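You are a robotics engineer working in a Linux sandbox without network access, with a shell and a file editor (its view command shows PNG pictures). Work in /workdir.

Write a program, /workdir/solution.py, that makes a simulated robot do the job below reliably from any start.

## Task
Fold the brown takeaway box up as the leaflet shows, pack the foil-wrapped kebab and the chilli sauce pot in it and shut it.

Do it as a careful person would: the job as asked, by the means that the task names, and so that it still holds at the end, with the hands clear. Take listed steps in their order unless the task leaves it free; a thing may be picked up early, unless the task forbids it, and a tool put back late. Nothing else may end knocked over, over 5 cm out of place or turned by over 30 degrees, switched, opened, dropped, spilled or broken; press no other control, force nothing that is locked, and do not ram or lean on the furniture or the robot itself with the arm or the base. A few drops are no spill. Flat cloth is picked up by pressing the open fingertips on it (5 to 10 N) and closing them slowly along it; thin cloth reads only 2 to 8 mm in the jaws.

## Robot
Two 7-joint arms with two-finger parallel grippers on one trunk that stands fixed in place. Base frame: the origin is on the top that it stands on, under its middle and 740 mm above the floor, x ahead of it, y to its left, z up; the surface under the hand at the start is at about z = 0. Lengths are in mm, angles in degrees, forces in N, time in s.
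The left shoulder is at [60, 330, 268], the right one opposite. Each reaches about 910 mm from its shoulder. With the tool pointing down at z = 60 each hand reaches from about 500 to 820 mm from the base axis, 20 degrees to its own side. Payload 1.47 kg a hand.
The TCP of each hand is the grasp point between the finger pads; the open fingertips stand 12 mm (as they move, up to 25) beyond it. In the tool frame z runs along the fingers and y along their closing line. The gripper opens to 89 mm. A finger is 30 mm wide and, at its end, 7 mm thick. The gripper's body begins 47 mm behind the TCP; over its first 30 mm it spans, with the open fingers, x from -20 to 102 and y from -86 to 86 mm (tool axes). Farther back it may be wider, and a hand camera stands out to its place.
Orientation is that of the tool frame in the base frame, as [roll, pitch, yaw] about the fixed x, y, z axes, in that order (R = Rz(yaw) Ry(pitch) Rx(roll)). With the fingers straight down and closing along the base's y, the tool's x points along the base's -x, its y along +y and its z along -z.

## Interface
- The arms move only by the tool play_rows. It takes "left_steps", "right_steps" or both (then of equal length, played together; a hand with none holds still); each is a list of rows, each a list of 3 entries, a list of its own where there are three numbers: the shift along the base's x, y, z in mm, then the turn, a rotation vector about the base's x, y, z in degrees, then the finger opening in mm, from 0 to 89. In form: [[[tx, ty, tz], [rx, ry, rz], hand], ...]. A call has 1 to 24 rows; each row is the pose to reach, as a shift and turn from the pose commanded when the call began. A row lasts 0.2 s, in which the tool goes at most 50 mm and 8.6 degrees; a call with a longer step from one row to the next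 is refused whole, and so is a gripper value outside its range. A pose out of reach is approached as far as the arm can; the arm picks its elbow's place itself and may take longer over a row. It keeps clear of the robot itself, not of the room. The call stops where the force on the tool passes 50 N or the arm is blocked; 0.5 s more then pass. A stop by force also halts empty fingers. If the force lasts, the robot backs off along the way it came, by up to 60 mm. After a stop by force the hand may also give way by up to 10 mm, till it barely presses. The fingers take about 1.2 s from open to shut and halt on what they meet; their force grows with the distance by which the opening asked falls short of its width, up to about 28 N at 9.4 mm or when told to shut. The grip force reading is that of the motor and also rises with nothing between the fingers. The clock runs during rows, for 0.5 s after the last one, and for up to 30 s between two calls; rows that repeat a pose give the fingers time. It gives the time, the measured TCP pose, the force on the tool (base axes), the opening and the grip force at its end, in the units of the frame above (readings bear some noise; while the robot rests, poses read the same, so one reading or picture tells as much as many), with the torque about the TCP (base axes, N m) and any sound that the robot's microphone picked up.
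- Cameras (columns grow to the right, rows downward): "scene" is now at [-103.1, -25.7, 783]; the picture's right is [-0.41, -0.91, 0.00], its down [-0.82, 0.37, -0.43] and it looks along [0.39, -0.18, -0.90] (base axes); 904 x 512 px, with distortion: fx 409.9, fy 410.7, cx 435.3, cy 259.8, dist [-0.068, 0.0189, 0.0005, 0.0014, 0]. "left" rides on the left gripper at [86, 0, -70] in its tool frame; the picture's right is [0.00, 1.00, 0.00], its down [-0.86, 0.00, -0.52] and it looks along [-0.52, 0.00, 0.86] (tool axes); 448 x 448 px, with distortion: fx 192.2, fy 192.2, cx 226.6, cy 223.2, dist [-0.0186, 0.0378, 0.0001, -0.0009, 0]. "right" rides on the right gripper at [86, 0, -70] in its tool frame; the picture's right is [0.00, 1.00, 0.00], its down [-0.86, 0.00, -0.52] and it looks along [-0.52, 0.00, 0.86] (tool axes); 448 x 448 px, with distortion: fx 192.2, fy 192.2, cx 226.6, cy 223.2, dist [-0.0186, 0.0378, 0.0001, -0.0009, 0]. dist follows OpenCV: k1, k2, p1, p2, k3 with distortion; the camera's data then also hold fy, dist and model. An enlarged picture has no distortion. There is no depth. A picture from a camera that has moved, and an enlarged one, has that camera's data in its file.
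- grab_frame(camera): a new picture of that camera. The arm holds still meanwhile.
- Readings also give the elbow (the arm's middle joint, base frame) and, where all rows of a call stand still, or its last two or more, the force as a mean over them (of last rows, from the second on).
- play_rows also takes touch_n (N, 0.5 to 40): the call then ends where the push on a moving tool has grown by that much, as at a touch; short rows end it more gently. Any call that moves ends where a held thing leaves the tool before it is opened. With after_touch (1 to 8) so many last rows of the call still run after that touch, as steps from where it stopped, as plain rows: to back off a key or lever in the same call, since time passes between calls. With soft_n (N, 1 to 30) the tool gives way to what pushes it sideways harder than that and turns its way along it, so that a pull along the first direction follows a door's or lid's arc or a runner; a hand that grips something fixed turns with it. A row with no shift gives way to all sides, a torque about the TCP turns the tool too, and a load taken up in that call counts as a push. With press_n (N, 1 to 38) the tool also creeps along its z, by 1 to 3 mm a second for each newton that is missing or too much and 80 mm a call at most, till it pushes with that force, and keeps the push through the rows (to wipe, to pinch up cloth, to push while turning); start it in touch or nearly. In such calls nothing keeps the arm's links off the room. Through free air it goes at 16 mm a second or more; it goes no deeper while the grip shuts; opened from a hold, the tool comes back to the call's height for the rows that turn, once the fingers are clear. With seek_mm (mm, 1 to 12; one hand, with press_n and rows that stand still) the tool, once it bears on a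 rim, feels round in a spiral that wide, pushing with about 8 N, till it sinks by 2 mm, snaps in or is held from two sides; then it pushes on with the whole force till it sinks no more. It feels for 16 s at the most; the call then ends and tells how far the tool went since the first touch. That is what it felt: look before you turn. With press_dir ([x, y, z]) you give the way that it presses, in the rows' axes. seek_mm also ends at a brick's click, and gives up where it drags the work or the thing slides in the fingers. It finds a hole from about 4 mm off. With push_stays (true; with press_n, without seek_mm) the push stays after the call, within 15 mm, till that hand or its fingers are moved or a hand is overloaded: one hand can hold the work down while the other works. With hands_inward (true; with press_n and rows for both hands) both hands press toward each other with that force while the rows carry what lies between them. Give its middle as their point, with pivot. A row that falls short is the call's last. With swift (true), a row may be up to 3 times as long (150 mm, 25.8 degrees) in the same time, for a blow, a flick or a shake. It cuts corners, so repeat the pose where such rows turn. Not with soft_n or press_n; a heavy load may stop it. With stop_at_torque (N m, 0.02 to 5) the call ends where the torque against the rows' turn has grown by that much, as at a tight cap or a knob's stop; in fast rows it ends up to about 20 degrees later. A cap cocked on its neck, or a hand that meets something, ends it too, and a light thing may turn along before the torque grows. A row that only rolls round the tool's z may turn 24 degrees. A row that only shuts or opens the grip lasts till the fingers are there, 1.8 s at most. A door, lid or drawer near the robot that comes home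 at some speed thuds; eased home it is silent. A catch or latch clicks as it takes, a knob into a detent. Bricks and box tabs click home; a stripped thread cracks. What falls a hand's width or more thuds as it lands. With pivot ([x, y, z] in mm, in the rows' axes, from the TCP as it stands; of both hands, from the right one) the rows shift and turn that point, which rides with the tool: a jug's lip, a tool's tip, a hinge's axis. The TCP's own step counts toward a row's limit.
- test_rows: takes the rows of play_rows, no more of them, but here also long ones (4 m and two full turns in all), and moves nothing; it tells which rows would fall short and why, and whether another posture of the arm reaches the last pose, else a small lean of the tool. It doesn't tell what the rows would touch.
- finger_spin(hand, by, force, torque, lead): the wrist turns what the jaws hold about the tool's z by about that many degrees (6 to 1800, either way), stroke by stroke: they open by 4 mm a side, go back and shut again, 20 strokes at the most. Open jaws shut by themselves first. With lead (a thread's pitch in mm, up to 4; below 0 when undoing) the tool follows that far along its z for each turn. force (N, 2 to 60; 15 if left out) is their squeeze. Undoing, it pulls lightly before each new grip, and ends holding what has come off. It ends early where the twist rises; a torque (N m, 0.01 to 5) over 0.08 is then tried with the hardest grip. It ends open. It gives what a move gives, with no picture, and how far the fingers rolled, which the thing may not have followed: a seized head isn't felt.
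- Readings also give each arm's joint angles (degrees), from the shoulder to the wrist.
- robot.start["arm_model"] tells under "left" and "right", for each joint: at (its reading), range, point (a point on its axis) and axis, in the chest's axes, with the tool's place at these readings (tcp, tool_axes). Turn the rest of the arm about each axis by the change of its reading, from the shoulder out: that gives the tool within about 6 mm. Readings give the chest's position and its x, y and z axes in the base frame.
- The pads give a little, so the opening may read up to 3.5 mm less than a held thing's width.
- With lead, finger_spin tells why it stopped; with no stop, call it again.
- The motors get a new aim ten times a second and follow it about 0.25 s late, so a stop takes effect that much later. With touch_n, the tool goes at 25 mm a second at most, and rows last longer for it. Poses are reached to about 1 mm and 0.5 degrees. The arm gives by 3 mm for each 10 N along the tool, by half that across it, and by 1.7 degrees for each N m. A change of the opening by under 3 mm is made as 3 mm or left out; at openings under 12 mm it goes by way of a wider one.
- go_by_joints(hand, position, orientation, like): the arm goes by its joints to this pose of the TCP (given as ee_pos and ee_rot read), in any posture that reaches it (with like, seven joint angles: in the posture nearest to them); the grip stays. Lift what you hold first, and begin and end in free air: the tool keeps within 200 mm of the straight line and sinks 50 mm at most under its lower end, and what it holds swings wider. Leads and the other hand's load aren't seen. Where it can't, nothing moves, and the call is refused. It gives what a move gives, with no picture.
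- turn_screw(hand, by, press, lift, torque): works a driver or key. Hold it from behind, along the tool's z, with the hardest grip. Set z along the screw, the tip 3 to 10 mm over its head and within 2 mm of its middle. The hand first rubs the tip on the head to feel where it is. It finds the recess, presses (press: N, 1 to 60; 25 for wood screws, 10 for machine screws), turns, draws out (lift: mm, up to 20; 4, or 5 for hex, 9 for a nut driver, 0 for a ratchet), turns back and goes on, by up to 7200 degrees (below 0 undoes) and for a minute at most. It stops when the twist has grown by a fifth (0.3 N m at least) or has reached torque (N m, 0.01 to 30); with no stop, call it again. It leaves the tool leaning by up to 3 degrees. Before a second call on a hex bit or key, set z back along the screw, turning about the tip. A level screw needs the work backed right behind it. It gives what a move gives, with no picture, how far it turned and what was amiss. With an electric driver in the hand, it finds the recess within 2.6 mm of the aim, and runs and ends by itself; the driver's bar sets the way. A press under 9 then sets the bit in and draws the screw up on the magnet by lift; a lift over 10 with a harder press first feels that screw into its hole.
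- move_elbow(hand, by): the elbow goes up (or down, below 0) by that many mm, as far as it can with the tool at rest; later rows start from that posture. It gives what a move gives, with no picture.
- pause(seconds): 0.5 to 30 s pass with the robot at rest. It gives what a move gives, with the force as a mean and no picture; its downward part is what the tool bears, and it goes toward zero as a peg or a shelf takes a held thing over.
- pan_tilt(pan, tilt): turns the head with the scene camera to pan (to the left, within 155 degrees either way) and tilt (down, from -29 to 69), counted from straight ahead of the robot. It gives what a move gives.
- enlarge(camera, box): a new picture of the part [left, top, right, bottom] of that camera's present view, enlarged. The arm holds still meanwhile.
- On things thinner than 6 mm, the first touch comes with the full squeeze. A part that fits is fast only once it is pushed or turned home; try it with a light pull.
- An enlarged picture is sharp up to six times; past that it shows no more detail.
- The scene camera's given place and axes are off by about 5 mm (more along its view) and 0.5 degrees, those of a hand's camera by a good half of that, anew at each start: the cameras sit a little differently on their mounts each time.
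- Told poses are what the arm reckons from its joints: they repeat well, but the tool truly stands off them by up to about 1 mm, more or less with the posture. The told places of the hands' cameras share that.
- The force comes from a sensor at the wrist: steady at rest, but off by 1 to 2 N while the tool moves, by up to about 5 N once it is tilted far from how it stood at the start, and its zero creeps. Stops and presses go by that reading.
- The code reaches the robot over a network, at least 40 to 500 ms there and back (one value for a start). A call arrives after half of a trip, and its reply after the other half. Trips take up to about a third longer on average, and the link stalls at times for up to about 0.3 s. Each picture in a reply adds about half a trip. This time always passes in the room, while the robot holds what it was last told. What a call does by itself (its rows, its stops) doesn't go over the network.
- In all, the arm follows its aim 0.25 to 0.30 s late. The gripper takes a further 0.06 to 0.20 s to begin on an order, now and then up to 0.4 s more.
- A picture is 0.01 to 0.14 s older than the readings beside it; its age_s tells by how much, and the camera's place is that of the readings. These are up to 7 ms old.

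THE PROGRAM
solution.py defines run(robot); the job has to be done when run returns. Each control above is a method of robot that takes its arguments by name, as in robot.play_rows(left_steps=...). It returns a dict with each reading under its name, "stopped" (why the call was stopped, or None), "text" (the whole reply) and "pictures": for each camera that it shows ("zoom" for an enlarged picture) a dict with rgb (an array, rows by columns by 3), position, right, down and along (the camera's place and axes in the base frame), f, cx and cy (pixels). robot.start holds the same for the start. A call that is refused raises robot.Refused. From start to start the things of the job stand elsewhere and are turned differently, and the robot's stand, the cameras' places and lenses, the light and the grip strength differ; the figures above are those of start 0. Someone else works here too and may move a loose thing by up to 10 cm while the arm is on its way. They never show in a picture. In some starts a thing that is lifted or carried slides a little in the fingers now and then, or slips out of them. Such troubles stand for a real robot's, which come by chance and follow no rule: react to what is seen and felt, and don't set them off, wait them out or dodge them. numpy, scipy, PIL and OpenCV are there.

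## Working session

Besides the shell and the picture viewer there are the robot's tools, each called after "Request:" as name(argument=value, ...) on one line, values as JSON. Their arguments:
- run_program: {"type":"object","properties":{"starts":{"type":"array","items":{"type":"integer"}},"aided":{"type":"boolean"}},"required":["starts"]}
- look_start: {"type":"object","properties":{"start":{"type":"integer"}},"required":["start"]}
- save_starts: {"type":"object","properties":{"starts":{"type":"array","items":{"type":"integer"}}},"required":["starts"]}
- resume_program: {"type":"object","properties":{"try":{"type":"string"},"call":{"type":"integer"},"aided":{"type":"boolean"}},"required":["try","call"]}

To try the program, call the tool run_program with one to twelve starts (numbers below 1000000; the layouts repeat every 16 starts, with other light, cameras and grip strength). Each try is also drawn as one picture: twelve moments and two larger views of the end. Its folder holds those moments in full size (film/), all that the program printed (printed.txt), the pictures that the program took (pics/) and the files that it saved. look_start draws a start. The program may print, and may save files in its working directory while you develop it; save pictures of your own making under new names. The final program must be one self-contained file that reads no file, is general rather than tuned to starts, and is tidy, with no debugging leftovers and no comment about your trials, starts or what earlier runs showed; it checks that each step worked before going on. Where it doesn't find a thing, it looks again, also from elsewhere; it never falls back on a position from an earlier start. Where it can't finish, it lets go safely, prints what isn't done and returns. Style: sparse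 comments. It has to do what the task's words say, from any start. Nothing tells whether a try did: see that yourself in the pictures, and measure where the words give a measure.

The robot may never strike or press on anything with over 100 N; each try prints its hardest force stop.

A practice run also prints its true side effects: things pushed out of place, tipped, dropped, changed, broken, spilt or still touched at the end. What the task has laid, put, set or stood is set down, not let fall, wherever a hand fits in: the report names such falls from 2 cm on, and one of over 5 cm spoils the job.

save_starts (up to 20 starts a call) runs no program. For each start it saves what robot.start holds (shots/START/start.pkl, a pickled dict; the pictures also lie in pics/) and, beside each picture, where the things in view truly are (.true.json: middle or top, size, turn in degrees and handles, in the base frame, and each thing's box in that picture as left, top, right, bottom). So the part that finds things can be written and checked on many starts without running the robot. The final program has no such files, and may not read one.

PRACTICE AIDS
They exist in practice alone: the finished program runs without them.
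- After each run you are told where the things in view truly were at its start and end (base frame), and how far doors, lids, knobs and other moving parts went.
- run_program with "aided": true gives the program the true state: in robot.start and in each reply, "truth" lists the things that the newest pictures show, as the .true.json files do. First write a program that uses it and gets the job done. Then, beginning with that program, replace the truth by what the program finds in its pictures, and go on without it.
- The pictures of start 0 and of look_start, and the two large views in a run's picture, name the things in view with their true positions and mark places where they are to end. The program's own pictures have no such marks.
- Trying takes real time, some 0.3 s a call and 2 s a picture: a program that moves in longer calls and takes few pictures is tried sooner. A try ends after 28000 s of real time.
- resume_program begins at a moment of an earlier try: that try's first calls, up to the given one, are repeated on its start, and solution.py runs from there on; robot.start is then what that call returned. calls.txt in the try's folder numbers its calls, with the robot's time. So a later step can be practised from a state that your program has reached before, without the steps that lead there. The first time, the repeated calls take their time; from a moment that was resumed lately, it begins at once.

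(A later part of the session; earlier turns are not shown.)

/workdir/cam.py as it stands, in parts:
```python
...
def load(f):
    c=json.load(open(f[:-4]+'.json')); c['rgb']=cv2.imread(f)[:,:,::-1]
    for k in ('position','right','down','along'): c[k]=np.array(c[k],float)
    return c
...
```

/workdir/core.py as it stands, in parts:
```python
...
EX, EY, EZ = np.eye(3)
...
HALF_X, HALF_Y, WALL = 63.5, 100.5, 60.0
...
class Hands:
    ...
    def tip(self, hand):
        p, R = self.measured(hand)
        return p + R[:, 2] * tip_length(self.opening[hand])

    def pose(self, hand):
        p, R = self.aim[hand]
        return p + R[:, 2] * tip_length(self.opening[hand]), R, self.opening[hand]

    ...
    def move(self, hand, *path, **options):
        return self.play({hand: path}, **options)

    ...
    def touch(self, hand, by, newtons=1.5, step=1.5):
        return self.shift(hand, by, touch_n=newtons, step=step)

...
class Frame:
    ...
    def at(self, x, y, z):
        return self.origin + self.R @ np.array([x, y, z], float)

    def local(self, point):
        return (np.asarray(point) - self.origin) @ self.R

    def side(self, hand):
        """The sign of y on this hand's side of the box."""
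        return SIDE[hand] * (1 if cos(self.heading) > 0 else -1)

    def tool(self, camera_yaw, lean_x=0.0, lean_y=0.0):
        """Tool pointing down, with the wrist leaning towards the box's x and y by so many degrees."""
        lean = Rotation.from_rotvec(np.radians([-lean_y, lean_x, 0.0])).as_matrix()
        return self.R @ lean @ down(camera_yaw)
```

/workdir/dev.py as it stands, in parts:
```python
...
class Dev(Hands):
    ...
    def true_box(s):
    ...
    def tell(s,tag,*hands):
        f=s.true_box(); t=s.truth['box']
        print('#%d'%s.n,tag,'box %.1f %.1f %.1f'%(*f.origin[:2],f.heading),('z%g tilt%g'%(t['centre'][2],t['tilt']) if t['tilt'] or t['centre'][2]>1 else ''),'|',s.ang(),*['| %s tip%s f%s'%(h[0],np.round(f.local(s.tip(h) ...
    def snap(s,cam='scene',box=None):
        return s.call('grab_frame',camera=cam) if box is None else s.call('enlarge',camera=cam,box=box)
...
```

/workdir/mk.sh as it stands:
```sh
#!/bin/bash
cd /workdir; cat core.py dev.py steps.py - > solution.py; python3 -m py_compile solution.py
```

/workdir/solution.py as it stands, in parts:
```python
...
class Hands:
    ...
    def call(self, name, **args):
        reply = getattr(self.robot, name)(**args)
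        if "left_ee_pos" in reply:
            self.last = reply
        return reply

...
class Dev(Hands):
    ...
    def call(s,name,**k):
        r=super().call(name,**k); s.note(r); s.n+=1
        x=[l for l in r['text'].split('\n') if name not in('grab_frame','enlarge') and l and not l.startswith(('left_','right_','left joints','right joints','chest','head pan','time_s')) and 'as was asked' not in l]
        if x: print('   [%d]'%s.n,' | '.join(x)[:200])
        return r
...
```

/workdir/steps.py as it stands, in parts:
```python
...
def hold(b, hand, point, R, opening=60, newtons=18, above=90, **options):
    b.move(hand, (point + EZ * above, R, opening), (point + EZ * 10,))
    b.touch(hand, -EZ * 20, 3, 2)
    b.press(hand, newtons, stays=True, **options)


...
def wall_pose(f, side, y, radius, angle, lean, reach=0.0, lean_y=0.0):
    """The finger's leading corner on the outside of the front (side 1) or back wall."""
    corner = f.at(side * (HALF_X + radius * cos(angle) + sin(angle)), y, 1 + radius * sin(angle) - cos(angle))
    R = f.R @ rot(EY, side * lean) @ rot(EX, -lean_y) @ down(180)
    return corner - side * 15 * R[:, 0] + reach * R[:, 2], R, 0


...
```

```bash
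cd /workdir && cat steps.py && cat run.py && ls runs/031_start1/pics
```

```text
def away(b, hand, point, *yaws):
    """Of these camera directions, the one that leaves the wrist most room."""
    out = b.arms[hand].outward(point)
    return min(yaws, key=lambda yaw: abs(wrap(yaw - out)))


def hold(b, hand, point, R, opening=60, newtons=18, above=90, **options):
    b.move(hand, (point + EZ * above, R, opening), (point + EZ * 10,))
    b.touch(hand, -EZ * 20, 3, 2)
    b.press(hand, newtons, stays=True, **options)


def release(b, hand, height=150):
    b.leave(hand, EZ * 15)
    b.shift(hand, EZ * (height - b.pose(hand)[0][2]))


def shift_kebab(b, hand, at, yaw, to, to_yaw):
    cam = away(b, hand, at, yaw, yaw + 180)
    b.grip(hand, 75)
    b.swing(hand, np.r_[at[:2], 160], down(cam))
    b.move(hand, (np.r_[at[:2], 4],))
    b.move(hand, (np.r_[at[:2], 4], None, 44), (np.r_[at[:2], 4], None, 33), (None,), (None,), step=5)
    print('grip', b.last[hand + '_grip_width'], b.last[hand + '_finger_force'])
    R = down(away(b, hand, to, to_yaw, to_yaw + 180))
    b.move(hand, (np.r_[at[:2], 12],), (np.r_[to[:2], 12], R), (np.r_[to[:2], 4],), step=20)
    b.move(hand, (None, None, 70), (None,), (None,))
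    b.shift(hand, EZ * 150)


def catch_edge(b, hand, start, inward, length):
    """Lifts a flat flap by 12 mm, by the friction of a finger on its edge. Gives the pose where it met the edge."""
    for push in (7, 9, 11):
        b.move(hand, (start + EZ * 30,), (start + EZ * 9,))
        b.touch(hand, -EZ * 15, 2, 1)
        rest = b.force(hand)
        b.touch(hand, inward * 18, 4, 1)
        b.press(hand, push, inward)
        p = b.pose(hand)[0]
        b.move(hand, *[(p + inward * (1 + length - np.sqrt(length ** 2 - z * z)) + EZ * z,) for z in range(2, 13, 2)])
        print('catch', push, (rest - b.force(hand)) @ inward)
        if (rest - b.force(hand)) @ inward > 2.5:
            return p
    raise Failed("the flap could not be lifted")


def raise_front(b, f, hand):
    s, far = f.side(hand), OTHER[hand]
    b.grip(far, 85)
    b.swing(far, f.at(-28, 0, 160), f.tool(180 - s * 1, -3))
    b.grip(hand, 0)
    b.swing(hand, f.at(139, s * 35, 160), f.tool(s * 90, -1))
    hold(b, far, f.at(-28, 0, 0), None, 85)
    p = f.local(catch_edge(b, hand, f.at(139, s * 35, 0), -f.R[:, 0], WALL))
    b.tell('edge', hand, far)
    hinge = p - [7 + WALL, 0, 0]

    def pad(radius, angle, lean, opening):
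        at = hinge + [radius * cos(angle) - opening / 2 * cos(lean), 0, radius * sin(angle) + opening / 2 * sin(lean)]
        return f.at(*at), f.tool(s * 90, lean), opening

    b.move(hand, *[(f.at(*(hinge + [7 + (WALL - 1) * cos(a), 0, (WALL - 1) * sin(a)])),) for a in range(16, 49, 4)], step=8)
    b.tell('arc', hand, far)
    b.move(hand, pad(80, 35, 2.5, 0), pad(85, 22, 10, 0))
    b.sync(hand)
    b.move(hand, pad(80, 22, 20, 55), pad(70, 4, 20, 55))
    b.tell('rest', hand, far)
    b.move(hand, pad(56, 6, 20, 55), *[pad(r, a, 20, 55) for r, a in ((50, 15), (47, 30), (44, 45))], step=5)
    b.tell('arc2', hand, far)
    b.move(hand, pad(40, 60, 20, 35), pad(35, 67, 20, 14), pad(35, 70, 20, 0), *[(None,)] * 4, step=5)
    b.tell('grip', hand, far)
    assert b.last[hand + '_grip_width'] > 0.3
    release(b, far, 200)


def wall_pose(f, side, y, radius, angle, lean, reach=0.0, lean_y=0.0):
    """The finger's leading corner on the outside of the front (side 1) or back wall."""
    corner = f.at(side * (HALF_X + radius * cos(angle) + sin(angle)), y, 1 + radius * sin(angle) - cos(angle))
    R = f.R @ rot(EY, side * lean) @ rot(EX, -lean_y) @ down(180)
    return corner - side * 15 * R[:, 0] + reach * R[:, 2], R, 0


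def overfold_front(b, f, hand, y):
    start = wall_pose(f, 1, y, 68, 22, 12)
    b.move(hand, (start[0] + EZ * 90, start[1], 0), start)
    b.move(hand, *[wall_pose(f, 1, y, 50, a, 12) for a in (35, 50, 65, 80, 95)],
           *[wall_pose(f, 1, y, 50, a, 12 - (a - 95) * 0.2) for a in (110, 120, 130, 140)], step=10)
    b.tell('f140', hand)
    for a in (146, 150, 154):
        b.move(hand, wall_pose(f, 1, y, 50, a, 2), step=4)
        b.tell(a, hand)
    b.move(hand, *[wall_pose(f, 1, y, 50, a, 5) for a in range(140, 60, -10)], step=10)
    b.shift(hand, EZ * 70)
    b.tell('front done', hand)


def raise_back(b, f, hand, y):
    ly = f.side(hand) * 20
    start = wall_pose(f, -1, 0, 250, 0, 12, 22, ly)
    b.move(hand, (f.at(-200, 0, 120), start[1], 0), (start[0] + EZ * 70,), start)
    b.touch(hand, f.R[:, 0] * 22, 1.5, 1.5)
    b.tell('tuck', hand)
    r = -f.local(b.tip(hand) - 22 * start[1][:, 2] - 15 * start[1][:, 0])[0] - HALF_X
    print('r', r)
    b.move(hand, *[wall_pose(f, -1, 0, r - 0.5 - min(a, 40) / 10, a, 12 + a / 3, 22, ly * (1 - a / 90)) for a in range(3, 91, 3)], step=15)
    b.tell('90', hand)
    b.move(hand, wall_pose(f, -1, y, 50, 92, 42), step=15)
    b.tell('slid', hand)
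    for th in ((100, 110, 120), (130, 140), (146,), (150,), (154,)):
        b.move(hand, *[wall_pose(f, -1, y, 50, a, 42 - (a - 92) * 0.55) for a in th], step=8)
        b.tell(th[-1], hand)
    b.move(hand, *[wall_pose(f, -1, y, 50, a, min(52, 42 - (a - 92) * 0.55)) for a in range(140, 60, -10)], step=10)
    b.tell('back', hand)


def take_front(b, f, hand):
    t = f.side(hand)
    R = f.tool(t * 90)
    b.move(hand, (f.at(68, t * 62, 100), R, 50), (f.at(68, t * 62, 36),))
    b.move(hand, (f.at(HALF_X, t * 62, 36), None, 20), (None, None, 0), *[(None,)] * 4, step=5)
    b.tell('took', hand)
    assert b.last[hand + '_grip_width'] > 0.3


def drop_front(b, f, hand):
    b.move(hand, (None, None, 40), (None,), (None,))
    b.shift(hand, EZ * 70)


def around_ear(f, side, t, angle, radius, z):
    """The fingertip on the outside of the ear of the front (side 1) or back wall, at the box's end t."""
    inward = radius * sin(angle) - 15 * cos(angle)
    along = radius * cos(angle) + 15 * sin(angle)
    return f.at(side * (HALF_X + 2 - inward), t * (98.5 + along), z)


def fold_ears(b, f, hand):
    t = f.side(hand)

    def back(angle, radius=46, z=16):
        return around_ear(f, -1, t, angle, radius, z), f.tool(t * 90, max(0, angle - 80) * 0.15, t * np.interp(angle, (60, 145), (27, 10))), 0

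    def front(angle, radius=44, z=14):
        return around_ear(f, 1, t, angle, radius, z), f.tool(180 + t * np.clip(angle, 0, 130)), 0

    b.move(hand, (f.at(0, t * 215, 110), back(0)[1], 0), (f.at(-90, t * 205, 40),), back(-15))
    b.q(hand)
    for th in ((0, 15, 30, 45), (60, 75, 90), (105, 120), (135, 145)):
        b.move(hand, *[back(a) for a in th], step=10)
        b.tell(th[-1], hand)
    b.move(hand, back(120), back(95), (f.at(0, t * 140, 30),), (f.at(20, t * 140, 85), f.tool(t * 90)), step=15)
    b.tell('ear', hand); b.q(hand)
    b.move(hand, front(-15, 44, 85), front(-15))
    for th in ((0, 15, 30, 45, 60), (75, 90), (105, 120), (135, 145)):
        b.move(hand, *[front(a) for a in th], step=10)
        b.tell(th[-1], hand)
    b.move(hand, front(120), front(95), front(65), front(60, 60, 90), step=15)
    b.tell('ear', hand); b.q(hand)


def tilt_front(b, f, hand, angle):
    p, R, _ = b.pose(hand)
    hinge = f.at(HALF_X, 0, 1)
    by = np.degrees(np.arctan2(R[:, 2] @ f.R[:, 0], -R[2, 2])) + 90 - angle
    b.move(hand, *[(hinge + T @ (p - hinge), T @ R) for T in (rot(f.R[:, 1], by * k / 4) for k in range(1, 5))])


def roll_side(b, f, hand):
    t = f.side(hand)

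    def inner_finger(x, y, z, lean, opening):
        return f.at(x, t * (y + opening / 2 * cos(lean)), z - opening / 2 * sin(lean)), f.tool(180, 0, t * lean), opening

    def under(angle, radius=123.0, lean=28):
        x = np.interp(angle, (3, 25), (-25, 35))
        y, z = 101 + radius * cos(angle), 1 + radius * sin(angle)
        return inner_finger(x, y + 13 * cos(lean) - 20 * sin(lean), z - 13 * sin(lean) - 20 * cos(lean), lean, 0)

    def over(angle, lean=25, radius=42):
        gap = 1 + max(0, 8.5 * cos(angle + lean))
        y, z = 99 - radius * sin(angle) + gap * cos(angle), 62 + radius * cos(angle) + gap * sin(angle)
        return inner_finger(35, y, z, lean, (102.5 - y) / cos(lean) if angle >= 90 else 50)

    tilt_front(b, f, OTHER[hand], 72)
    start = under(0, 140)
    b.move(hand, (start[0] + EZ * 110, start[1], 0), start)
    b.q(hand)
    for th in ((0, 5, 10, 15), (20, 25, 30, 35, 40), (45, 50, 55, 60), (65, 70, 75), (80, 85, 90)):
        b.move(hand, *[under(a, 121) for a in th], step=12)
        b.tell(th[-1], hand)
    tilt_front(b, f, OTHER[hand], 90)
    b.tell('upright', hand); b.q(hand)
    for th in ((0, 10, 20), (35, 50), (65, 80), (90,), (100, 110), (120, 130), (140, 150), (160,)):
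        b.move(hand, *[over(a, np.interp(a, (90, 160), (25, 0))) for a in th], step=8)
        b.tell('roll %d' % th[-1], hand)
    b.move(hand, (f.at(35, t * 98.5, 22), None, 0), *[(None,)] * 4, step=30)
    b.tell('shut', hand); print(b.last[hand + '_grip_width'], b.last[hand + '_finger_force'])
    b.move(hand, (None, None, 40), (None,), (None,))
    b.tell('open', hand)
    b.shift(hand, EZ * 80)
    b.tell('up', hand)


def carry(b, hand, f, frames):
    p, R, _ = b.pose(hand)
    local, tool = f.local(p), f.R.T @ R
    b.move(hand, *[(g.at(*local), g.R @ tool) for g in frames], step=15, turn=5)
    return frames[-1]

def run(robot):
    b=Dev(robot); f=b.true_box(); hand='left'; far='right'
    b.opening[hand]=0; b.opening[far]=0; b.skip=('right',)
    t=f.side(hand)
    f=carry(b,far,f,[Frame(345,-30,180+15*t)])
    roll_side(b,f,hand)
    b.snap('left')
145_scene.json
145_scene.png
146_zoom.json
146_zoom.png
147_left.json
147_left.png
148_right.json
148_right.png
```

View /workdir/runs/031_start1/pics/146_zoom.png

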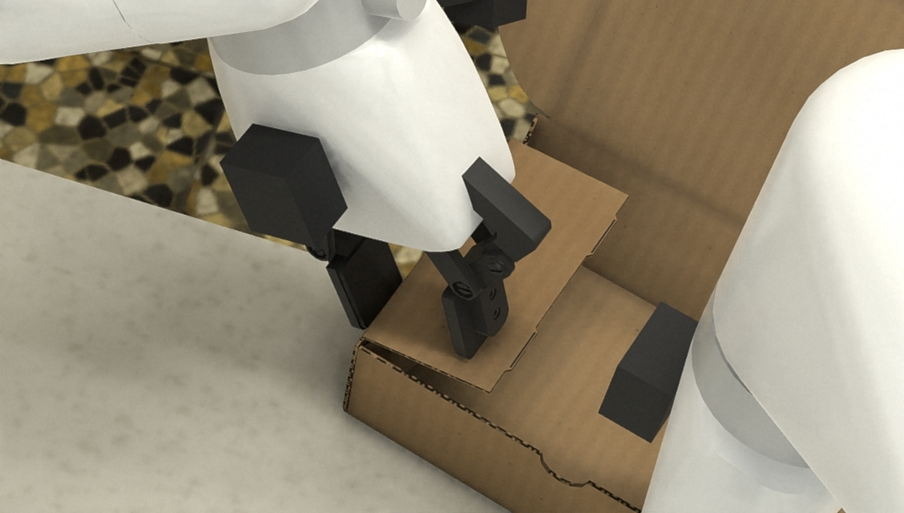

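View /workdir/runs/031_start1/pics/147_left.png

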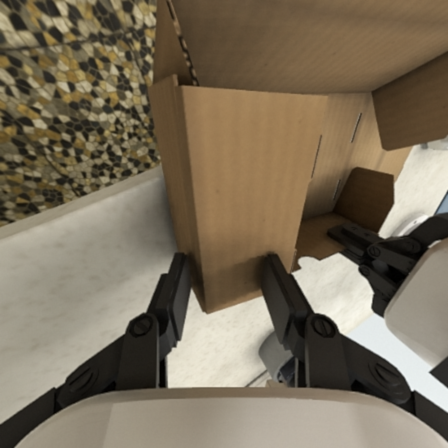

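View /workdir/runs/031_start1/pics/148_right.png

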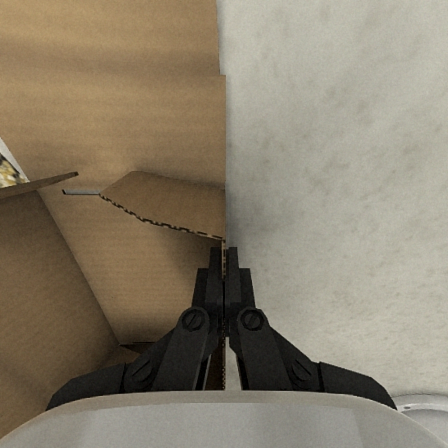

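```bash
cd /workdir; cat runs/030_start1/printed.txt | tail -30
```

```text
   q left [17.6, 19.2, -10.0, 137.7, 52.8, 40.6, -53.4]
#4 15 box 344.6 -29.8 -194.6  | back=70 front=72 Lbackear=71 Lfrontear=77 Linner=6 Louter=9 Lwalltop=7 | l tip[5.9, -220.2, 7.5] f[-0.9, -2.2, 0.1]
#5 40 box 344.6 -29.6 -194.8  | back=70 front=72 Lbackear=71 Lfrontear=77 Linner=10 Louter=30 Lwalltop=10 | l tip[34.3, -195.7, 54.1] f[-0.9, -1.2, 0.0]
#6 60 box 344.8 -30.1 -194.9  | front=72 Lbackear=72 Lfrontear=77 Linner=8 Louter=52 Lwalltop=9 | l tip[34.6, -163.9, 81.3] f[-0.5, -0.9, -0.1]
#7 75 box 344.6 -29.5 -194.7  | front=72 Lbackear=80 Lfrontear=82 Linner=7 Louter=70 Lwalltop=8 | l tip[34.4, -134.0, 93.5] f[-0.9, -1.0, 0.1]
#8 90 box 344.8 -29.8 -194.8  | front=72 Lbackear=89 Lfrontear=89 Linner=6 Louter=88 Lwalltop=6 | l tip[34.3, -102.8, 98.2] f[-0.7, -0.8, 0.3]
#9 upright box 344.8 -29.6 -195.0  | back=66 front=90 Lbackear=89 Lfrontear=90 Linner=4 Louter=89 Lwalltop=4 | l tip[34.7, -103.0, 97.7] f[-0.4, -0.8, 0.3]
   q left [27.8, -11.2, 1.2, 151.9, 44.4, 41.4, -20.8]
#10 roll 20 box 344.8 -30.2 -194.8  | back=66 front=90 Lbackear=92 Lfrontear=90 Linner=9 Louter=90 Lwalltop=10 | l tip[34.7, -113.8, 92.8] f[-0.8, -1.2, 0.2]
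#11 roll 50 box 344.2 -30.4 -195.0  | back=66 front=90 Lbackear=98 Lfrontear=90 Linner=14 Louter=90 Lwalltop=35 | l tip[34.4, -92.7, 80.9] f[-0.9, -1.5, 0.9]
#12 roll 80 box 344.8 -30.6 -195.0  | back=67 front=90 Lbackear=101 Lfrontear=92 Linner=56 Louter=90 Lwalltop=22 | l tip[34.7, -80.8, 62.4] f[1.3, -1.9, 8.0]
#13 roll 90 box 345.0 -30.6 -195.0  | back=68 front=90 Lbackear=102 Lfrontear=107 Linner=67 Louter=91 Lwalltop=14 | l tip[34.6, -78.9, 59.6] f[4.2, -0.9, 16.1]
#14 roll 110 box 345.4 -30.6 -195.2  | back=68 front=90 Lbackear=102 Lfrontear=115 Linner=78 Louter=91 Lwalltop=6 | l tip[34.5, -75.8, 57.8] f[12.8, 1.8, 35.6]
#15 roll 130 box 344.6 -31.4 -195.2  | back=69 front=90 Lbackear=103 Lfrontear=90 Linner=61 Louter=90 Lwalltop=21 | l tip[33.2, -86.8, 35.9] f[-1.1, -4.8, 9.5]
#16 roll 150 box 344.6 -32.0 -195.3  | back=69 front=90 Lbackear=102 Lfrontear=112 Linner=75 Louter=91 Lwalltop=9 | l tip[33.6, -91.5, 33.9] f[2.9, -6.6, 18.7]
#17 roll 160 box 344.6 -32.0 -195.3  | back=70 front=90 Lbackear=104 Lfrontear=138 Linner=73 Louter=91 Lwalltop=13 | l tip[33.4, -91.9, 33.9] f[7.3, -6.5, 27.1]
#18 shut box 345.0 -32.0 -195.5  | back=70 front=90 Lbackear=104 Lfrontear=102 Linner=76 Louter=91 Lwalltop=12 | l tip[33.3, -93.2, 34.1] f[5.8, 3.2, 25.5]
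34.1 17.2
#19 open box 345.2 -31.8 -195.2  | back=73 front=90 Lbackear=108 Lfrontear=116 Linner=72 Louter=91 Lwalltop=20 | l tip[32.3, -96.9, 29.1] f[0.5, -1.2, 15.5]
#20 up box 344.6 -29.8 -194.6  | back=73 front=90 Lbackear=75 Lfrontear=88 Linner=41 Louter=52 Lwalltop=20 | l tip[34.5, -98.5, 102.0] f[-0.4, -0.2, 0.4]
```

```bash
cd /workdir
ls runs/025_start1 runs/027_start1; for r in 023 024 025 026 027; do echo == $r; [ -f runs/${r}_start1/solution.py ] && sed -n '/^def run/,$p' runs/${r}_start1/solution.py; done; cat runs/025_start1/printed.txt | cut -c1-200
```

```text
runs/025_start1:
calls.txt
film
film.png
pics
printed.txt
solution.py

runs/027_start1:
calls.txt
film
film.png
pics
printed.txt
solution.py
== 023
def run(robot):
    b=Dev(robot); f=b.true_box(); hand='left'; far='right'; s=f.side(hand)
    k=b.truth['foil-wrapped kebab']
    shift_kebab(b,far,np.array(k['centre']),k['yaw'],np.array([290,-340,0]),90)
    print(b.truth['foil-wrapped kebab'])
    raise_front(b,f,hand)
    b.move(far,(np.array([330,-400,220]),down(-60)))
    f=b.true_box()
    goal=Frame(295,10,-180*s)
    fr=[Frame(270,10,f.heading)]+[Frame(270+25*t,10,f.heading+(goal.heading-f.heading)*t) for t in np.linspace(0,1,19)[1:]]
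    f=carry(b,hand,f,fr)
    b.tell('turned',hand); b.q(hand)
    t=f.side(far)
    hold(b,far,f.at(0,t*200,0),f.tool(t*90),80)
    b.tell('held',hand,far)
    b.move(hand,(None,None,50),(None,),(None,))
    b.move(hand,(b.pose(hand)[0]+f.R@[15,0,0],None,70),(b.pose(hand)[0]+f.R@[15,0,100],))
    b.tell('free',hand,far)
    raise_back(b,f,hand)
    b.snap()
== 024
def run(robot):
    b=Dev(robot); f=b.true_box(); hand='left'; far='right'; s=f.side(hand)
    b.opening[far]=80
    raise_back(b,f,hand)
    b.snap()
== 025
def run(robot):
    b=Dev(robot); f=b.true_box(); hand='left'; far='right'; s=f.side(hand)
    b.opening[hand]=0; b.opening[far]=85
    t=f.side(far)
    hold(b,far,f.at(0,t*203,0),f.tool(t*90,0,t*14),88,26,soft_n=2)
    b.tell('held',hand,far); b.q(far)
    b.move(hand,(None,None,30),(None,),(None,))
    b.move(hand,(b.pose(hand)[0]+f.R@[22,0,0],None,50),(b.pose(hand)[0]+f.R@[35,0,60],))
    f=b.true_box()
    overfold_front(b,f,hand,t*45)
    f=b.true_box()
    raise_back(b,f,hand,t*45)
    f=b.true_box()
    fold_ears(b,f,hand)
    b.tell('end',far)
    b.snap()
== 026
def run(robot):
    b=Dev(robot); f=b.true_box(); hand='left'; far='right'; s=f.side(hand)
    b.opening[hand]=0; b.opening[far]=88
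    fold_ears(b,f,hand)
    t=f.side(hand)
    b.move(hand,(f.at(0,t*250,120),f.tool(t*90,0,-t*1)))
    release(b,far,110)
    b.move(far,(f.at(5,-t*55,110),f.tool(-t*90,0,-t*15),50))
    hold(b,far,f.at(5,-t*55,0),None,50,22,soft_n=2)
    b.tell('held',far)
    f=b.true_box()
    start=f.at(0,t*248,0); inward=-t*f.R[:,1]
    b.move(hand, (start + EZ * 30,), (start + EZ * 9,))
    b.touch(hand, -EZ * 15, 2, 1)
    b.touch(hand, inward * 18, 2.5, 1)
    b.tell('edge',hand); b.q(hand)
    b.press(hand, 3.5, inward)
    b.tell('push',hand)
    p = b.pose(hand)[0]; L=123
    for zs in ((2,4,6),(8,10,12),(15,18,21),(24,27,30),(34,38,42),(46,50,54),(58,62,66),(70,74,78)):
        b.move(hand, *[(p + inward * (0.5+z/40 + L - np.sqrt(L ** 2 - z * z)) + EZ * z,) for z in zs])
        b.tell(zs[-1],hand)
    b.shift(hand,-inward*40)
    b.tell('off',hand)
    b.snap()
== 027
def run(robot):
    b=Dev(robot); f=b.true_box(); L='left'; R='right'
    b.opening[L]=0; b.opening[R]=88
    b.move(L,(f.at(-130,-20,60),),(f.at(-140,-230,120),),(f.at(0,-200,120),f.tool(-90)))
    b.q(L)
    take_front(b,f,L)
    release(b,R,110)
    f=carry(b,L,b.true_box(),[Frame(345,70,180)])
    b.tell('moved',L)
    fold_ears(b,f,R)
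    f=carry(b,L,f,[Frame(345,20,180)])
    take_front(b,f,R)
    drop_front(b,f,L)
    b.shift(L,np.array([40,60,0.]))
    f=carry(b,R,f,[Frame(345,-30,180)])
    fold_ears(b,f,L)
    b.tell('end',R)
    b.snap()
#3 held box 294.2 9.0 -180.0 z2 tilt0 | front=70 | l tip[75.7, 33.5, 34.8] f[-0.3, 0.0, 0.0] | r tip[-0.8, 202.4, 3.6] f[-1.6, -1.0, 14.6]
   q right [23.8, -7.5, 6.9, 169.9, 49.7, 16.8, 72.9]
#7 f140 box 294.4 9.0 -180.2  | front=139 | l tip[40.8, 45.6, 33.3] f[1.8, -0.8, 1.2]
#8 146 box 294.6 9.0 -180.2  | front=143 Lfrontear=-5 Rfrontear=-5 | l tip[38.5, 45.5, 30.5] f[2.3, -0.7, 3.9]
#9 150 box 294.6 9.0 -180.2  | front=146 Lfrontear=-9 Rfrontear=-9 | l tip[36.6, 45.6, 28.3] f[3.3, -1.2, 6.0]
#10 154 box 294.6 9.0 -180.2  | front=149 Lfrontear=-14 Rfrontear=-14 | l tip[35.4, 45.4, 26.3] f[4.2, -1.1, 7.5]
#12 front done box 294.6 9.0 -180.2  | front=82 Lfrontear=-3 Rfrontear=-3 | l tip[97.3, 45.4, 116.4] f[0.1, -0.6, 0.0]
#14 tuck box 294.3 9.0 -180.1  | front=82 Rfrontear=-3 | l tip[-313.8, 8.5, -22.6] f[-0.7, -0.1, 0.2]
r 239.59007665719537
#16 90 box 292.7 9.0 -179.9  | back=85 front=82 lid=11 Rfrontear=-3 tuckflap=3 | l tip[-62.6, 0.5, 208.7] f[-1.4, 0.5, -0.1]
#17 slid box 292.7 9.0 -179.9 z2 tilt0 | back=89 front=82 Rfrontear=-3 | l tip[-76.3, 45.3, 40.6] f[-2.8, 0.0, -0.2]
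#18 120 box 292.7 9.0 -179.9  | back=118 front=82 Rfrontear=-3 | l tip[-55.1, 44.7, 37.3] f[-2.6, 0.9, 0.3]
#19 140 box 292.7 9.0 -179.9  | back=138 front=82 lid=2 Rfrontear=-3 | l tip[-42.4, 44.7, 30.0] f[-2.6, 0.0, 1.0]
#20 146 box 292.7 9.0 -179.9  | back=142 front=82 Lbackear=-3 lid=2 Rbackear=-3 Rfrontear=-3 | l tip[-41.1, 45.3, 27.7] f[-3.8, 0.3, 2.1]
#21 150 box 292.7 9.0 -179.9  | back=144 front=82 Lbackear=-6 lid=2 Rbackear=-6 Rfrontear=-3 | l tip[-40.1, 45.2, 26.3] f[-3.5, -1.4, 4.2]
#22 154 box 292.7 9.0 -179.9  | back=146 front=82 Lbackear=-10 lid=2 Rbackear=-10 Rfrontear=-3 | l tip[-39.1, 45.7, 25.2] f[-5.2, -0.6, 5.2]
#23 back box 292.7 9.0 -179.9  | back=74 front=82 Rfrontear=-3 | l tip[-92.5, 45.1, 35.0] f[-0.9, 0.3, -0.3]
#26 45 box 292.7 9.0 -179.7  | Lbackear=37 Lfrontear=-3 Rfrontear=-3 | l tip[-47.6, -140.4, 29.3] f[-1.3, -1.0, 0.0]
#27 90 box 292.6 8.9 -179.8  | back=89 Lbackear=85 Lfrontear=-3 Rfrontear=-3 | l tip[-25.5, -113.9, 29.0] f[-0.8, -0.8, 0.5]
#28 120 box 292.6 8.9 -179.8  | back=82 Lbackear=117 Lfrontear=-3 Rfrontear=-3 | l tip[-24.9, -91.1, 29.2] f[-0.5, -0.2, 0.5]
#29 145 box 292.6 8.9 -179.8  | back=72 Lbackear=137 Lfrontear=-3 Rfrontear=-3 | l tip[-33.6, -74.5, 28.9] f[-0.5, -0.7, 0.6]
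#30 ear box 292.7 9.0 -179.7  | Lbackear=74 Lfrontear=-3 Rfrontear=-3 | l tip[-0.9, -150.3, 89.2] f[-0.5, -0.2, 0.4]
#32 45 box 293.9 9.0 -180.0 z4 tilt2 | front=109 Lbackear=74 Lfrontear=24 Linner=2 Louter=-7 Lwalltop=3 Rfrontear=-3 Router=2 | l tip[48.9, -140.4, 29.1] f[1.5, -2.6, 0.8]
#33 90 box 314.1 3.8 -185.1 z5 tilt2 | front=115 Lbackear=74 Lfrontear=24 Linner=3 Louter=-10 Lwalltop=5 Rfrontear=-3 Router=2 | l tip[57.7, -116.5, 29.1] f[3.0, -4.8, 1.2]
#34 120 box 318.0 2.8 -185.8 z2 tilt1 | back=66 front=118 Lbackear=74 Lfrontear=7 Louter=-3 Rfrontear=-3 | l tip[58.8, -90.9, 29.9] f[1.0, -0.3, 1.7]
#35 145 box 318.0 2.8 -185.8 z2 tilt0 | back=66 front=109 Lbackear=74 Lfrontear=7 Rfrontear=-3 | l tip[65.0, -73.2, 29.2] f[0.7, -0.8, 1.2]
#36 ear box 318.0 3.0 -185.7  | Lbackear=74 Lfrontear=9 Rfrontear=-3 | l tip[41.6, -163.2, 89.7] f[-0.2, -0.0, 0.2]
#36 end box 318.0 3.0 -185.7  | Lbackear=74 Lfrontear=9 Rfrontear=-3 | r tip[4.0, 198.8, 1.6] f[2.4, 0.3, 25.6]
```

```bash
cd /workdir && cat kin.py; python3 - <<'EOF'
import json
t=json.load(open('shots/1/pics/'+[f for f in __import__('os').listdir('shots/1/pics') if f.endswith('scene.true.json')][0]))
for x in (t if isinstance(t,list) else t.get('things',t)):
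    print({k:v for k,v in x.items() if k not in('box',)})
EOF
```

```text
import pickle,numpy as np
exec(open('/workdir/core.py').read())
S=pickle.load(open('/workdir/shots/1/start.pkl','rb'))
ARM={h:Arm(S['arm_model'][h],np.array(S['chest position'])) for h in SIDE}
def Q(h,tip,R,op=0):
    p=tip-R[:,2]*tip_length(op); q=ARM[h].posture(p,R); e=np.linalg.norm(ARM[h].forward(q)[0]-p)
    return np.round(q).astype(int).tolist(),('MISS %.0f'%e if e>1 else '')
{'name': 'brown takeaway box', 'centre': [207.0, 136.0, 1.0], 'size': [201.0, 127.0, 2.0], 'yaw': 91.0, 'tilt': 0, 'foot_top_z': [0.0, 2.0]}
{'name': 'foil-wrapped kebab', 'centre': [280.0, -190.0, 15.0], 'size': [140.0, 40.0, 30.0], 'yaw': 116.0, 'tilt': 0, 'foot_top_z': [0.0, 30.0]}
{'name': 'brown takeaway box inside', 'top': [203.0, 136.0, 2.0], 'size': [162.0, 101.0], 'yaw': 91.0}
{'name': 'chilli sauce pot', 'centre': [213.0, 473.0, 14.0], 'size': [47.0, 47.0, 28.0], 'yaw': -95.0, 'tilt': 0, 'foot_top_z': [0.0, 28.0]}
{'name': 'pickle pot', 'centre': [85.0, 490.0, 14.0], 'size': [47.0, 47.0, 28.0], 'yaw': 90.0, 'tilt': 0, 'foot_top_z': [0.0, 28.0]}
{'name': 'brown takeaway box left front ear', 'centre': [302.0, 12.0, 1.0], 'handles': [[298.0, -11.0, 1.0]], 'moves': 'turns', 'axis': [-1.0, -0.03, 0.0], 'pivot': [303.0, 41.0, 1.0], 'now': -0.0, 'shut_open': [90.0, 0.0]}
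{'name': 'brown takeaway box front wall', 'centre': [300.0, 139.0, 1.0], 'moves': 'turns', 'axis': [0.03, -1.0, 0.0], 'pivot': [270.0, 138.0, 1.0], 'now': 0.0, 'shut_open': [90.0, 0.0]}
{'name': 'brown takeaway box left outer wall', 'centre': [210.0, 6.0, 1.0], 'moves': 'turns', 'axis': [-1.0, -0.03, 0.0], 'pivot': [209.0, 36.0, 1.0], 'now': 0.0, 'shut_open': [90.0, 0.0]}
{'name': 'brown takeaway box left wall top', 'centre': [211.0, -27.0, 1.0], 'moves': 'turns', 'axis': [-1.0, -0.03, 0.0], 'pivot': [211.0, -24.0, 1.0], 'now': 0.0, 'shut_open': [90.0, 0.0]}
{'name': 'garlic sauce pot', 'centre': [285.0, 490.0, 14.0], 'size': [47.0, 47.0, 28.0], 'yaw': 90.0, 'tilt': 0, 'foot_top_z': [0.0, 28.0]}
{'name': 'brown takeaway box left inner wall', 'centre': [212.0, -59.0, 1.0], 'handles': [[212.0, -80.0, 1.0]], 'moves': 'turns', 'axis': [-1.0, -0.03, 0.0], 'pivot': [211.0, -29.0, 1.0], 'now': 0.0, 'shut_open': [90.0, 0.0]}
{'name': 'brown takeaway box right front ear', 'centre': [295.0, 266.0, 1.0], 'handles': [[291.0, 289.0, 1.0]], 'moves': 'turns', 'axis': [1.0, 0.03, 0.0], 'pivot': [298.0, 237.0, 1.0], 'now': -0.0, 'shut_open': [90.0, 0.0]}
{'name': 'brown takeaway box right outer wall', 'centre': [203.0, 267.0, 1.0], 'moves': 'turns', 'axis': [1.0, 0.03, 0.0], 'pivot': [204.0, 237.0, 1.0], 'now': 0.0, 'shut_open': [90.0, 0.0]}
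{'name': 'brown takeaway box left back ear', 'centre': [118.0, 7.0, 1.0], 'handles': [[123.0, -16.0, 1.0]], 'moves': 'turns', 'axis': [-1.0, -0.03, 0.0], 'pivot': [115.0, 36.0, 1.0], 'now': 0.0, 'shut_open': [90.0, 0.0]}
{'name': 'brown takeaway box back wall', 'centre': [113.0, 134.0, 1.0], 'moves': 'turns', 'axis': [-0.03, 1.0, 0.0], 'pivot': [143.0, 135.0, 1.0], 'now': -0.0, 'shut_open': [90.0, 0.0]}
{'name': 'brown takeaway box right wall top', 'centre': [203.0, 300.0, 1.0], 'moves': 'turns', 'axis': [1.0, 0.03, 0.0], 'pivot': [203.0, 297.0, 1.0], 'now': 0.0, 'shut_open': [90.0, 0.0]}
```

```bash
cd /workdir && ./mk.sh <<'EOF'
def run(robot):
    b=Dev(robot); f=b.true_box(); hand='left'; far='right'; s=f.side(hand)
    b.opening[hand]=0; b.opening[far]=85
    t=f.side(far); y=t*30
    hold(b,far,f.at(0,t*203,0),f.tool(t*90,0,t*14),88,26,soft_n=2)
    b.move(hand,(None,None,30),(None,),(None,))
    b.move(hand,(b.pose(hand)[0]+f.R@[22,0,0],None,50),(b.pose(hand)[0]+f.R@[35,0,60],))
    f=b.true_box()
    ly = f.side(hand) * 20
    start = wall_pose(f, -1, 0, 250, 0, 12, 22, ly)
    b.move(hand, (f.at(-200, 0, 120), start[1], 0), (start[0] + EZ * 70,), start)
    b.touch(hand, f.R[:, 0] * 22, 1.5, 1.5)
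    r = -f.local(b.tip(hand) - 22 * start[1][:, 2] - 15 * start[1][:, 0])[0] - HALF_X
    b.move(hand, *[wall_pose(f, -1, 0, r - 0.5 - min(a, 40) / 10, a, 12 + a / 3, 22, ly * (1 - a / 90)) for a in range(3, 91, 3)], step=15)
    b.move(hand, wall_pose(f, -1, y, 53, 92, 42), step=15)
    b.tell('slid', hand)
    P=lambda a: wall_pose(f, -1, y, 53, a, max(2,min(52, 42 - (a - 92) * 0.55)))
    for top in (160,166,172,178):
        b.move(hand, *[P(a) for a in (100,110,120,130,140,148,top-6,top)], step=8)
        b.tell(top, hand)
        b.move(hand, *[P(a) for a in range(150, 65, -10)], step=10)
        b.tell('rest', hand)
    b.snap()
EOF
```

```text
(no output)
```

Request:
resume_program(try="023_start1", call=33, aided=true)

```text
start 1: the program ran to its end; ended at 134 s after 20 calls; force stops 0; side effects: tk box right inner is still touched; picture: runs/032_start1/film.png
truly, at the start (base frame, mm): brown takeaway box middle [207.0, 136.0, 1.0], turned 91.0 degrees; foil-wrapped kebab middle [280.0, -190.0, 15.0], turned 116.0 degrees; brown takeaway box inside top [203.0, 136.0, 2.0], turned 91.0 degrees; chilli sauce pot middle [213.0, 473.0, 14.0], turned -95.0 degrees; pickle pot middle [85.0, 490.0, 14.0], turned 90.0 degrees; brown takeaway box left front ear middle [302.0, 12.0, 1.0], turned to -0.0 degrees (shut 90.0, open 0.0); brown takeaway box front wall middle [300.0, 139.0, 1.0], turned to 0.0 degrees (shut 90.0, open 0.0); brown takeaway box left outer wall middle [210.0, 6.0, 1.0], turned to 0.0 degrees (shut 90.0, open 0.0); brown takeaway box left wall top middle [211.0, -27.0, 1.0], turned to 0.0 degrees (shut 90.0, open 0.0); garlic sauce pot middle [285.0, 490.0, 14.0], turned 90.0 degrees; brown takeaway box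 left inner wall middle [212.0, -59.0, 1.0], turned to 0.0 degrees (shut 90.0, open 0.0); brown takeaway box right front ear middle [295.0, 266.0, 1.0], turned to -0.0 degrees (shut 90.0, open 0.0); brown takeaway box right outer wall middle [203.0, 267.0, 1.0], turned to 0.0 degrees (shut 90.0, open 0.0); brown takeaway box left back ear middle [118.0, 7.0, 1.0], turned to 0.0 degrees (shut 90.0, open 0.0); brown takeaway box back wall middle [113.0, 134.0, 1.0], turned to -0.0 degrees (shut 90.0, open 0.0); brown takeaway box right wall top middle [203.0, 300.0, 1.0], turned to 0.0 degrees (shut 90.0, open 0.0)
truly, at the end (base frame, mm): brown takeaway box middle [289.0, 9.0, 1.0], turned -89.0 degrees; foil-wrapped kebab middle [292.0, -340.0, 15.0], turned -90.0 degrees; brown takeaway box inside top [293.0, 9.0, 2.0], turned -89.0 degrees; chilli sauce pot middle [213.0, 473.0, 14.0], turned -95.0 degrees; brown takeaway box right inner wall middle [293.0, -186.0, 1.0], turned to 0.2 degrees (shut 90.0, open 0.0); brown takeaway box right wall top middle [292.0, -154.0, 1.0], turned to -0.2 degrees (shut 90.0, open 0.0); brown takeaway box back wall middle [355.0, 10.0, 31.0], turned to 84.7 degrees (shut 90.0, open 0.0); brown takeaway box right outer wall middle [292.0, -122.0, 1.0], turned to -0.0 degrees (shut 90.0, open 0.0); brown takeaway box lid middle [363.0, 11.0, 123.0], turned to 0.7 degrees (shut 90.0, open 0.0); brown takeaway box right back ear middle [362.0, -116.0, 29.0], turned to -7.9 degrees (shut 90.0, open 0.0); brown takeaway box right lid wing middle [366.0, -105.0, 125.0], turned to 0.1 degrees (shut 90.0, open 0.0); brown takeaway box right front ear middle [206.0, -119.0, 18.0], turned to -0.0 degrees (shut 90.0, open 0.0); brown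 takeaway box tuck flap middle [370.0, 11.0, 212.0], turned to 1.1 degrees (shut 90.0, open 0.0); brown takeaway box left back ear middle [356.0, 137.0, 29.0], turned to -7.9 degrees (shut 90.0, open 0.0); brown takeaway box left lid wing middle [361.0, 126.0, 125.0], turned to 0.2 degrees (shut 90.0, open 0.0); brown takeaway box left outer wall middle [286.0, 140.0, 1.0], turned to 0.0 degrees (shut 90.0, open 0.0)
truly, parts that move: brown takeaway box left front ear turns from 90 (shut) to 0 (open) degrees: -0 at the start, -0 to -0 on the way, -0 at the end; brown takeaway box front wall turns from 90 (shut) to 0 (open) degrees: 0 at the start, 0 to 69.5 on the way, 37.5 at the end; brown takeaway box left outer wall turns from 90 (shut) to 0 (open) degrees: 0 at the start, 0 to 0.2 on the way, 0 at the end; brown takeaway box left wall top turns from 90 (shut) to 0 (open) degrees: 0 at the start, 0 to 0 on the way, -0 at the end; brown takeaway box left inner wall turns from 90 (shut) to 0 (open) degrees: 0 at the start, 0 to 0 on the way, -0 at the end; brown takeaway box right front ear turns from 90 (shut) to 0 (open) degrees: -0 at the start, -0 to -0 on the way, -0 at the end; brown takeaway box right outer wall turns from 90 (shut) to 0 (open) degrees: 0 at the start, -1.5 to 0.1 on the way, -0 at the end; brown takeaway box left back ear turns from 90 (shut) to 0 (open) degrees: 0 at the start, -18.5 to 0.3 on the way, -7.9 at the end
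#11 slid box 292.3 9.0 -179.5  | back=89 front=38 | l tip[-76.3, 30.6, 44.6] f[-2.1, 0.2, 0.3]
#12 160 box 291.6 9.0 -179.2  | back=147 front=38 Lbackear=-7 Rbackear=-7 | l tip[-37.4, 31.7, 26.8] f[-6.3, -3.3, 12.3]
#13 rest box 291.1 9.1 -179.4  | back=67 | l tip[-94.9, 31.4, 39.7] f[-0.9, 0.4, -0.3]
#14 166 box 291.2 9.0 -179.4  | back=148 front=38 Lbackear=-10 Rbackear=-10 | l tip[-37.6, 31.9, 25.5] f[-6.8, -4.6, 17.2]
#15 rest box 290.1 8.9 -178.9  | back=76 Lbackear=-2 Rbackear=-2 | l tip[-96.0, 32.1, 38.7] f[-1.5, 0.7, -0.8]
#16 172 box 290.3 9.0 -179.1  | back=151 front=38 Lbackear=-13 Rbackear=-13 | l tip[-37.7, 32.7, 22.8] f[-6.5, -6.2, 22.5]
#17 rest box 289.1 8.9 -178.9  | back=80 Lbackear=-5 Rbackear=-5 | l tip[-97.1, 32.4, 39.9] f[-0.3, 0.4, 0.7]
#18 178 box 289.4 9.0 -179.1  | back=152 front=38 Lbackear=-18 Rbackear=-18 | l tip[-39.3, 33.0, 21.5] f[-5.5, -8.4, 28.9]
#19 rest box 289.1 8.9 -178.9  | back=85 Lbackear=-8 Rbackear=-8 | l tip[-96.8, 31.9, 39.7] f[-1.0, 0.2, -0.4]
```

```bash
cd /workdir && grep -n "" runs/032_start1/calls.txt | sed -n 40,48p | cut -c1-100; python3 - <<'EOF'
s=open('/workdir/solution.py').read()
i=s.index("    for top in (160,166,172,178):")
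s=s[:i]+'''    def go(top,wait,n=1):
        for k in range(n):
            b.move(hand, *[P(a) for a in (100,110,120,130,140,top)], step=8)
            if wait: b.call('pause',seconds=wait)
        b.tell('top %d wait %d n %d'%(top,wait,n), hand)
        b.move(hand, *[P(a) for a in range(140, 50, -10)], step=10)
        b.tell('rest', hand)
        b.call('pause',seconds=3); b.tell('later')
    go(144,0); go(144,0,4); go(144,10); go(144,30)
    b.snap()
'''
open('/workdir/solution.py','w').write(s)
EOF
```

```text
40:40 95.9 s play_rows
41:41 98.3 s play_rows
42:42 101.9 s play_rows
43:43 105.5 s play_rows
44:44 108.6 s play_rows
45:45 111.5 s play_rows
46:46 114.0 s play_rows
47:47 117.6 s play_rows
48:48 120.3 s play_rows
```

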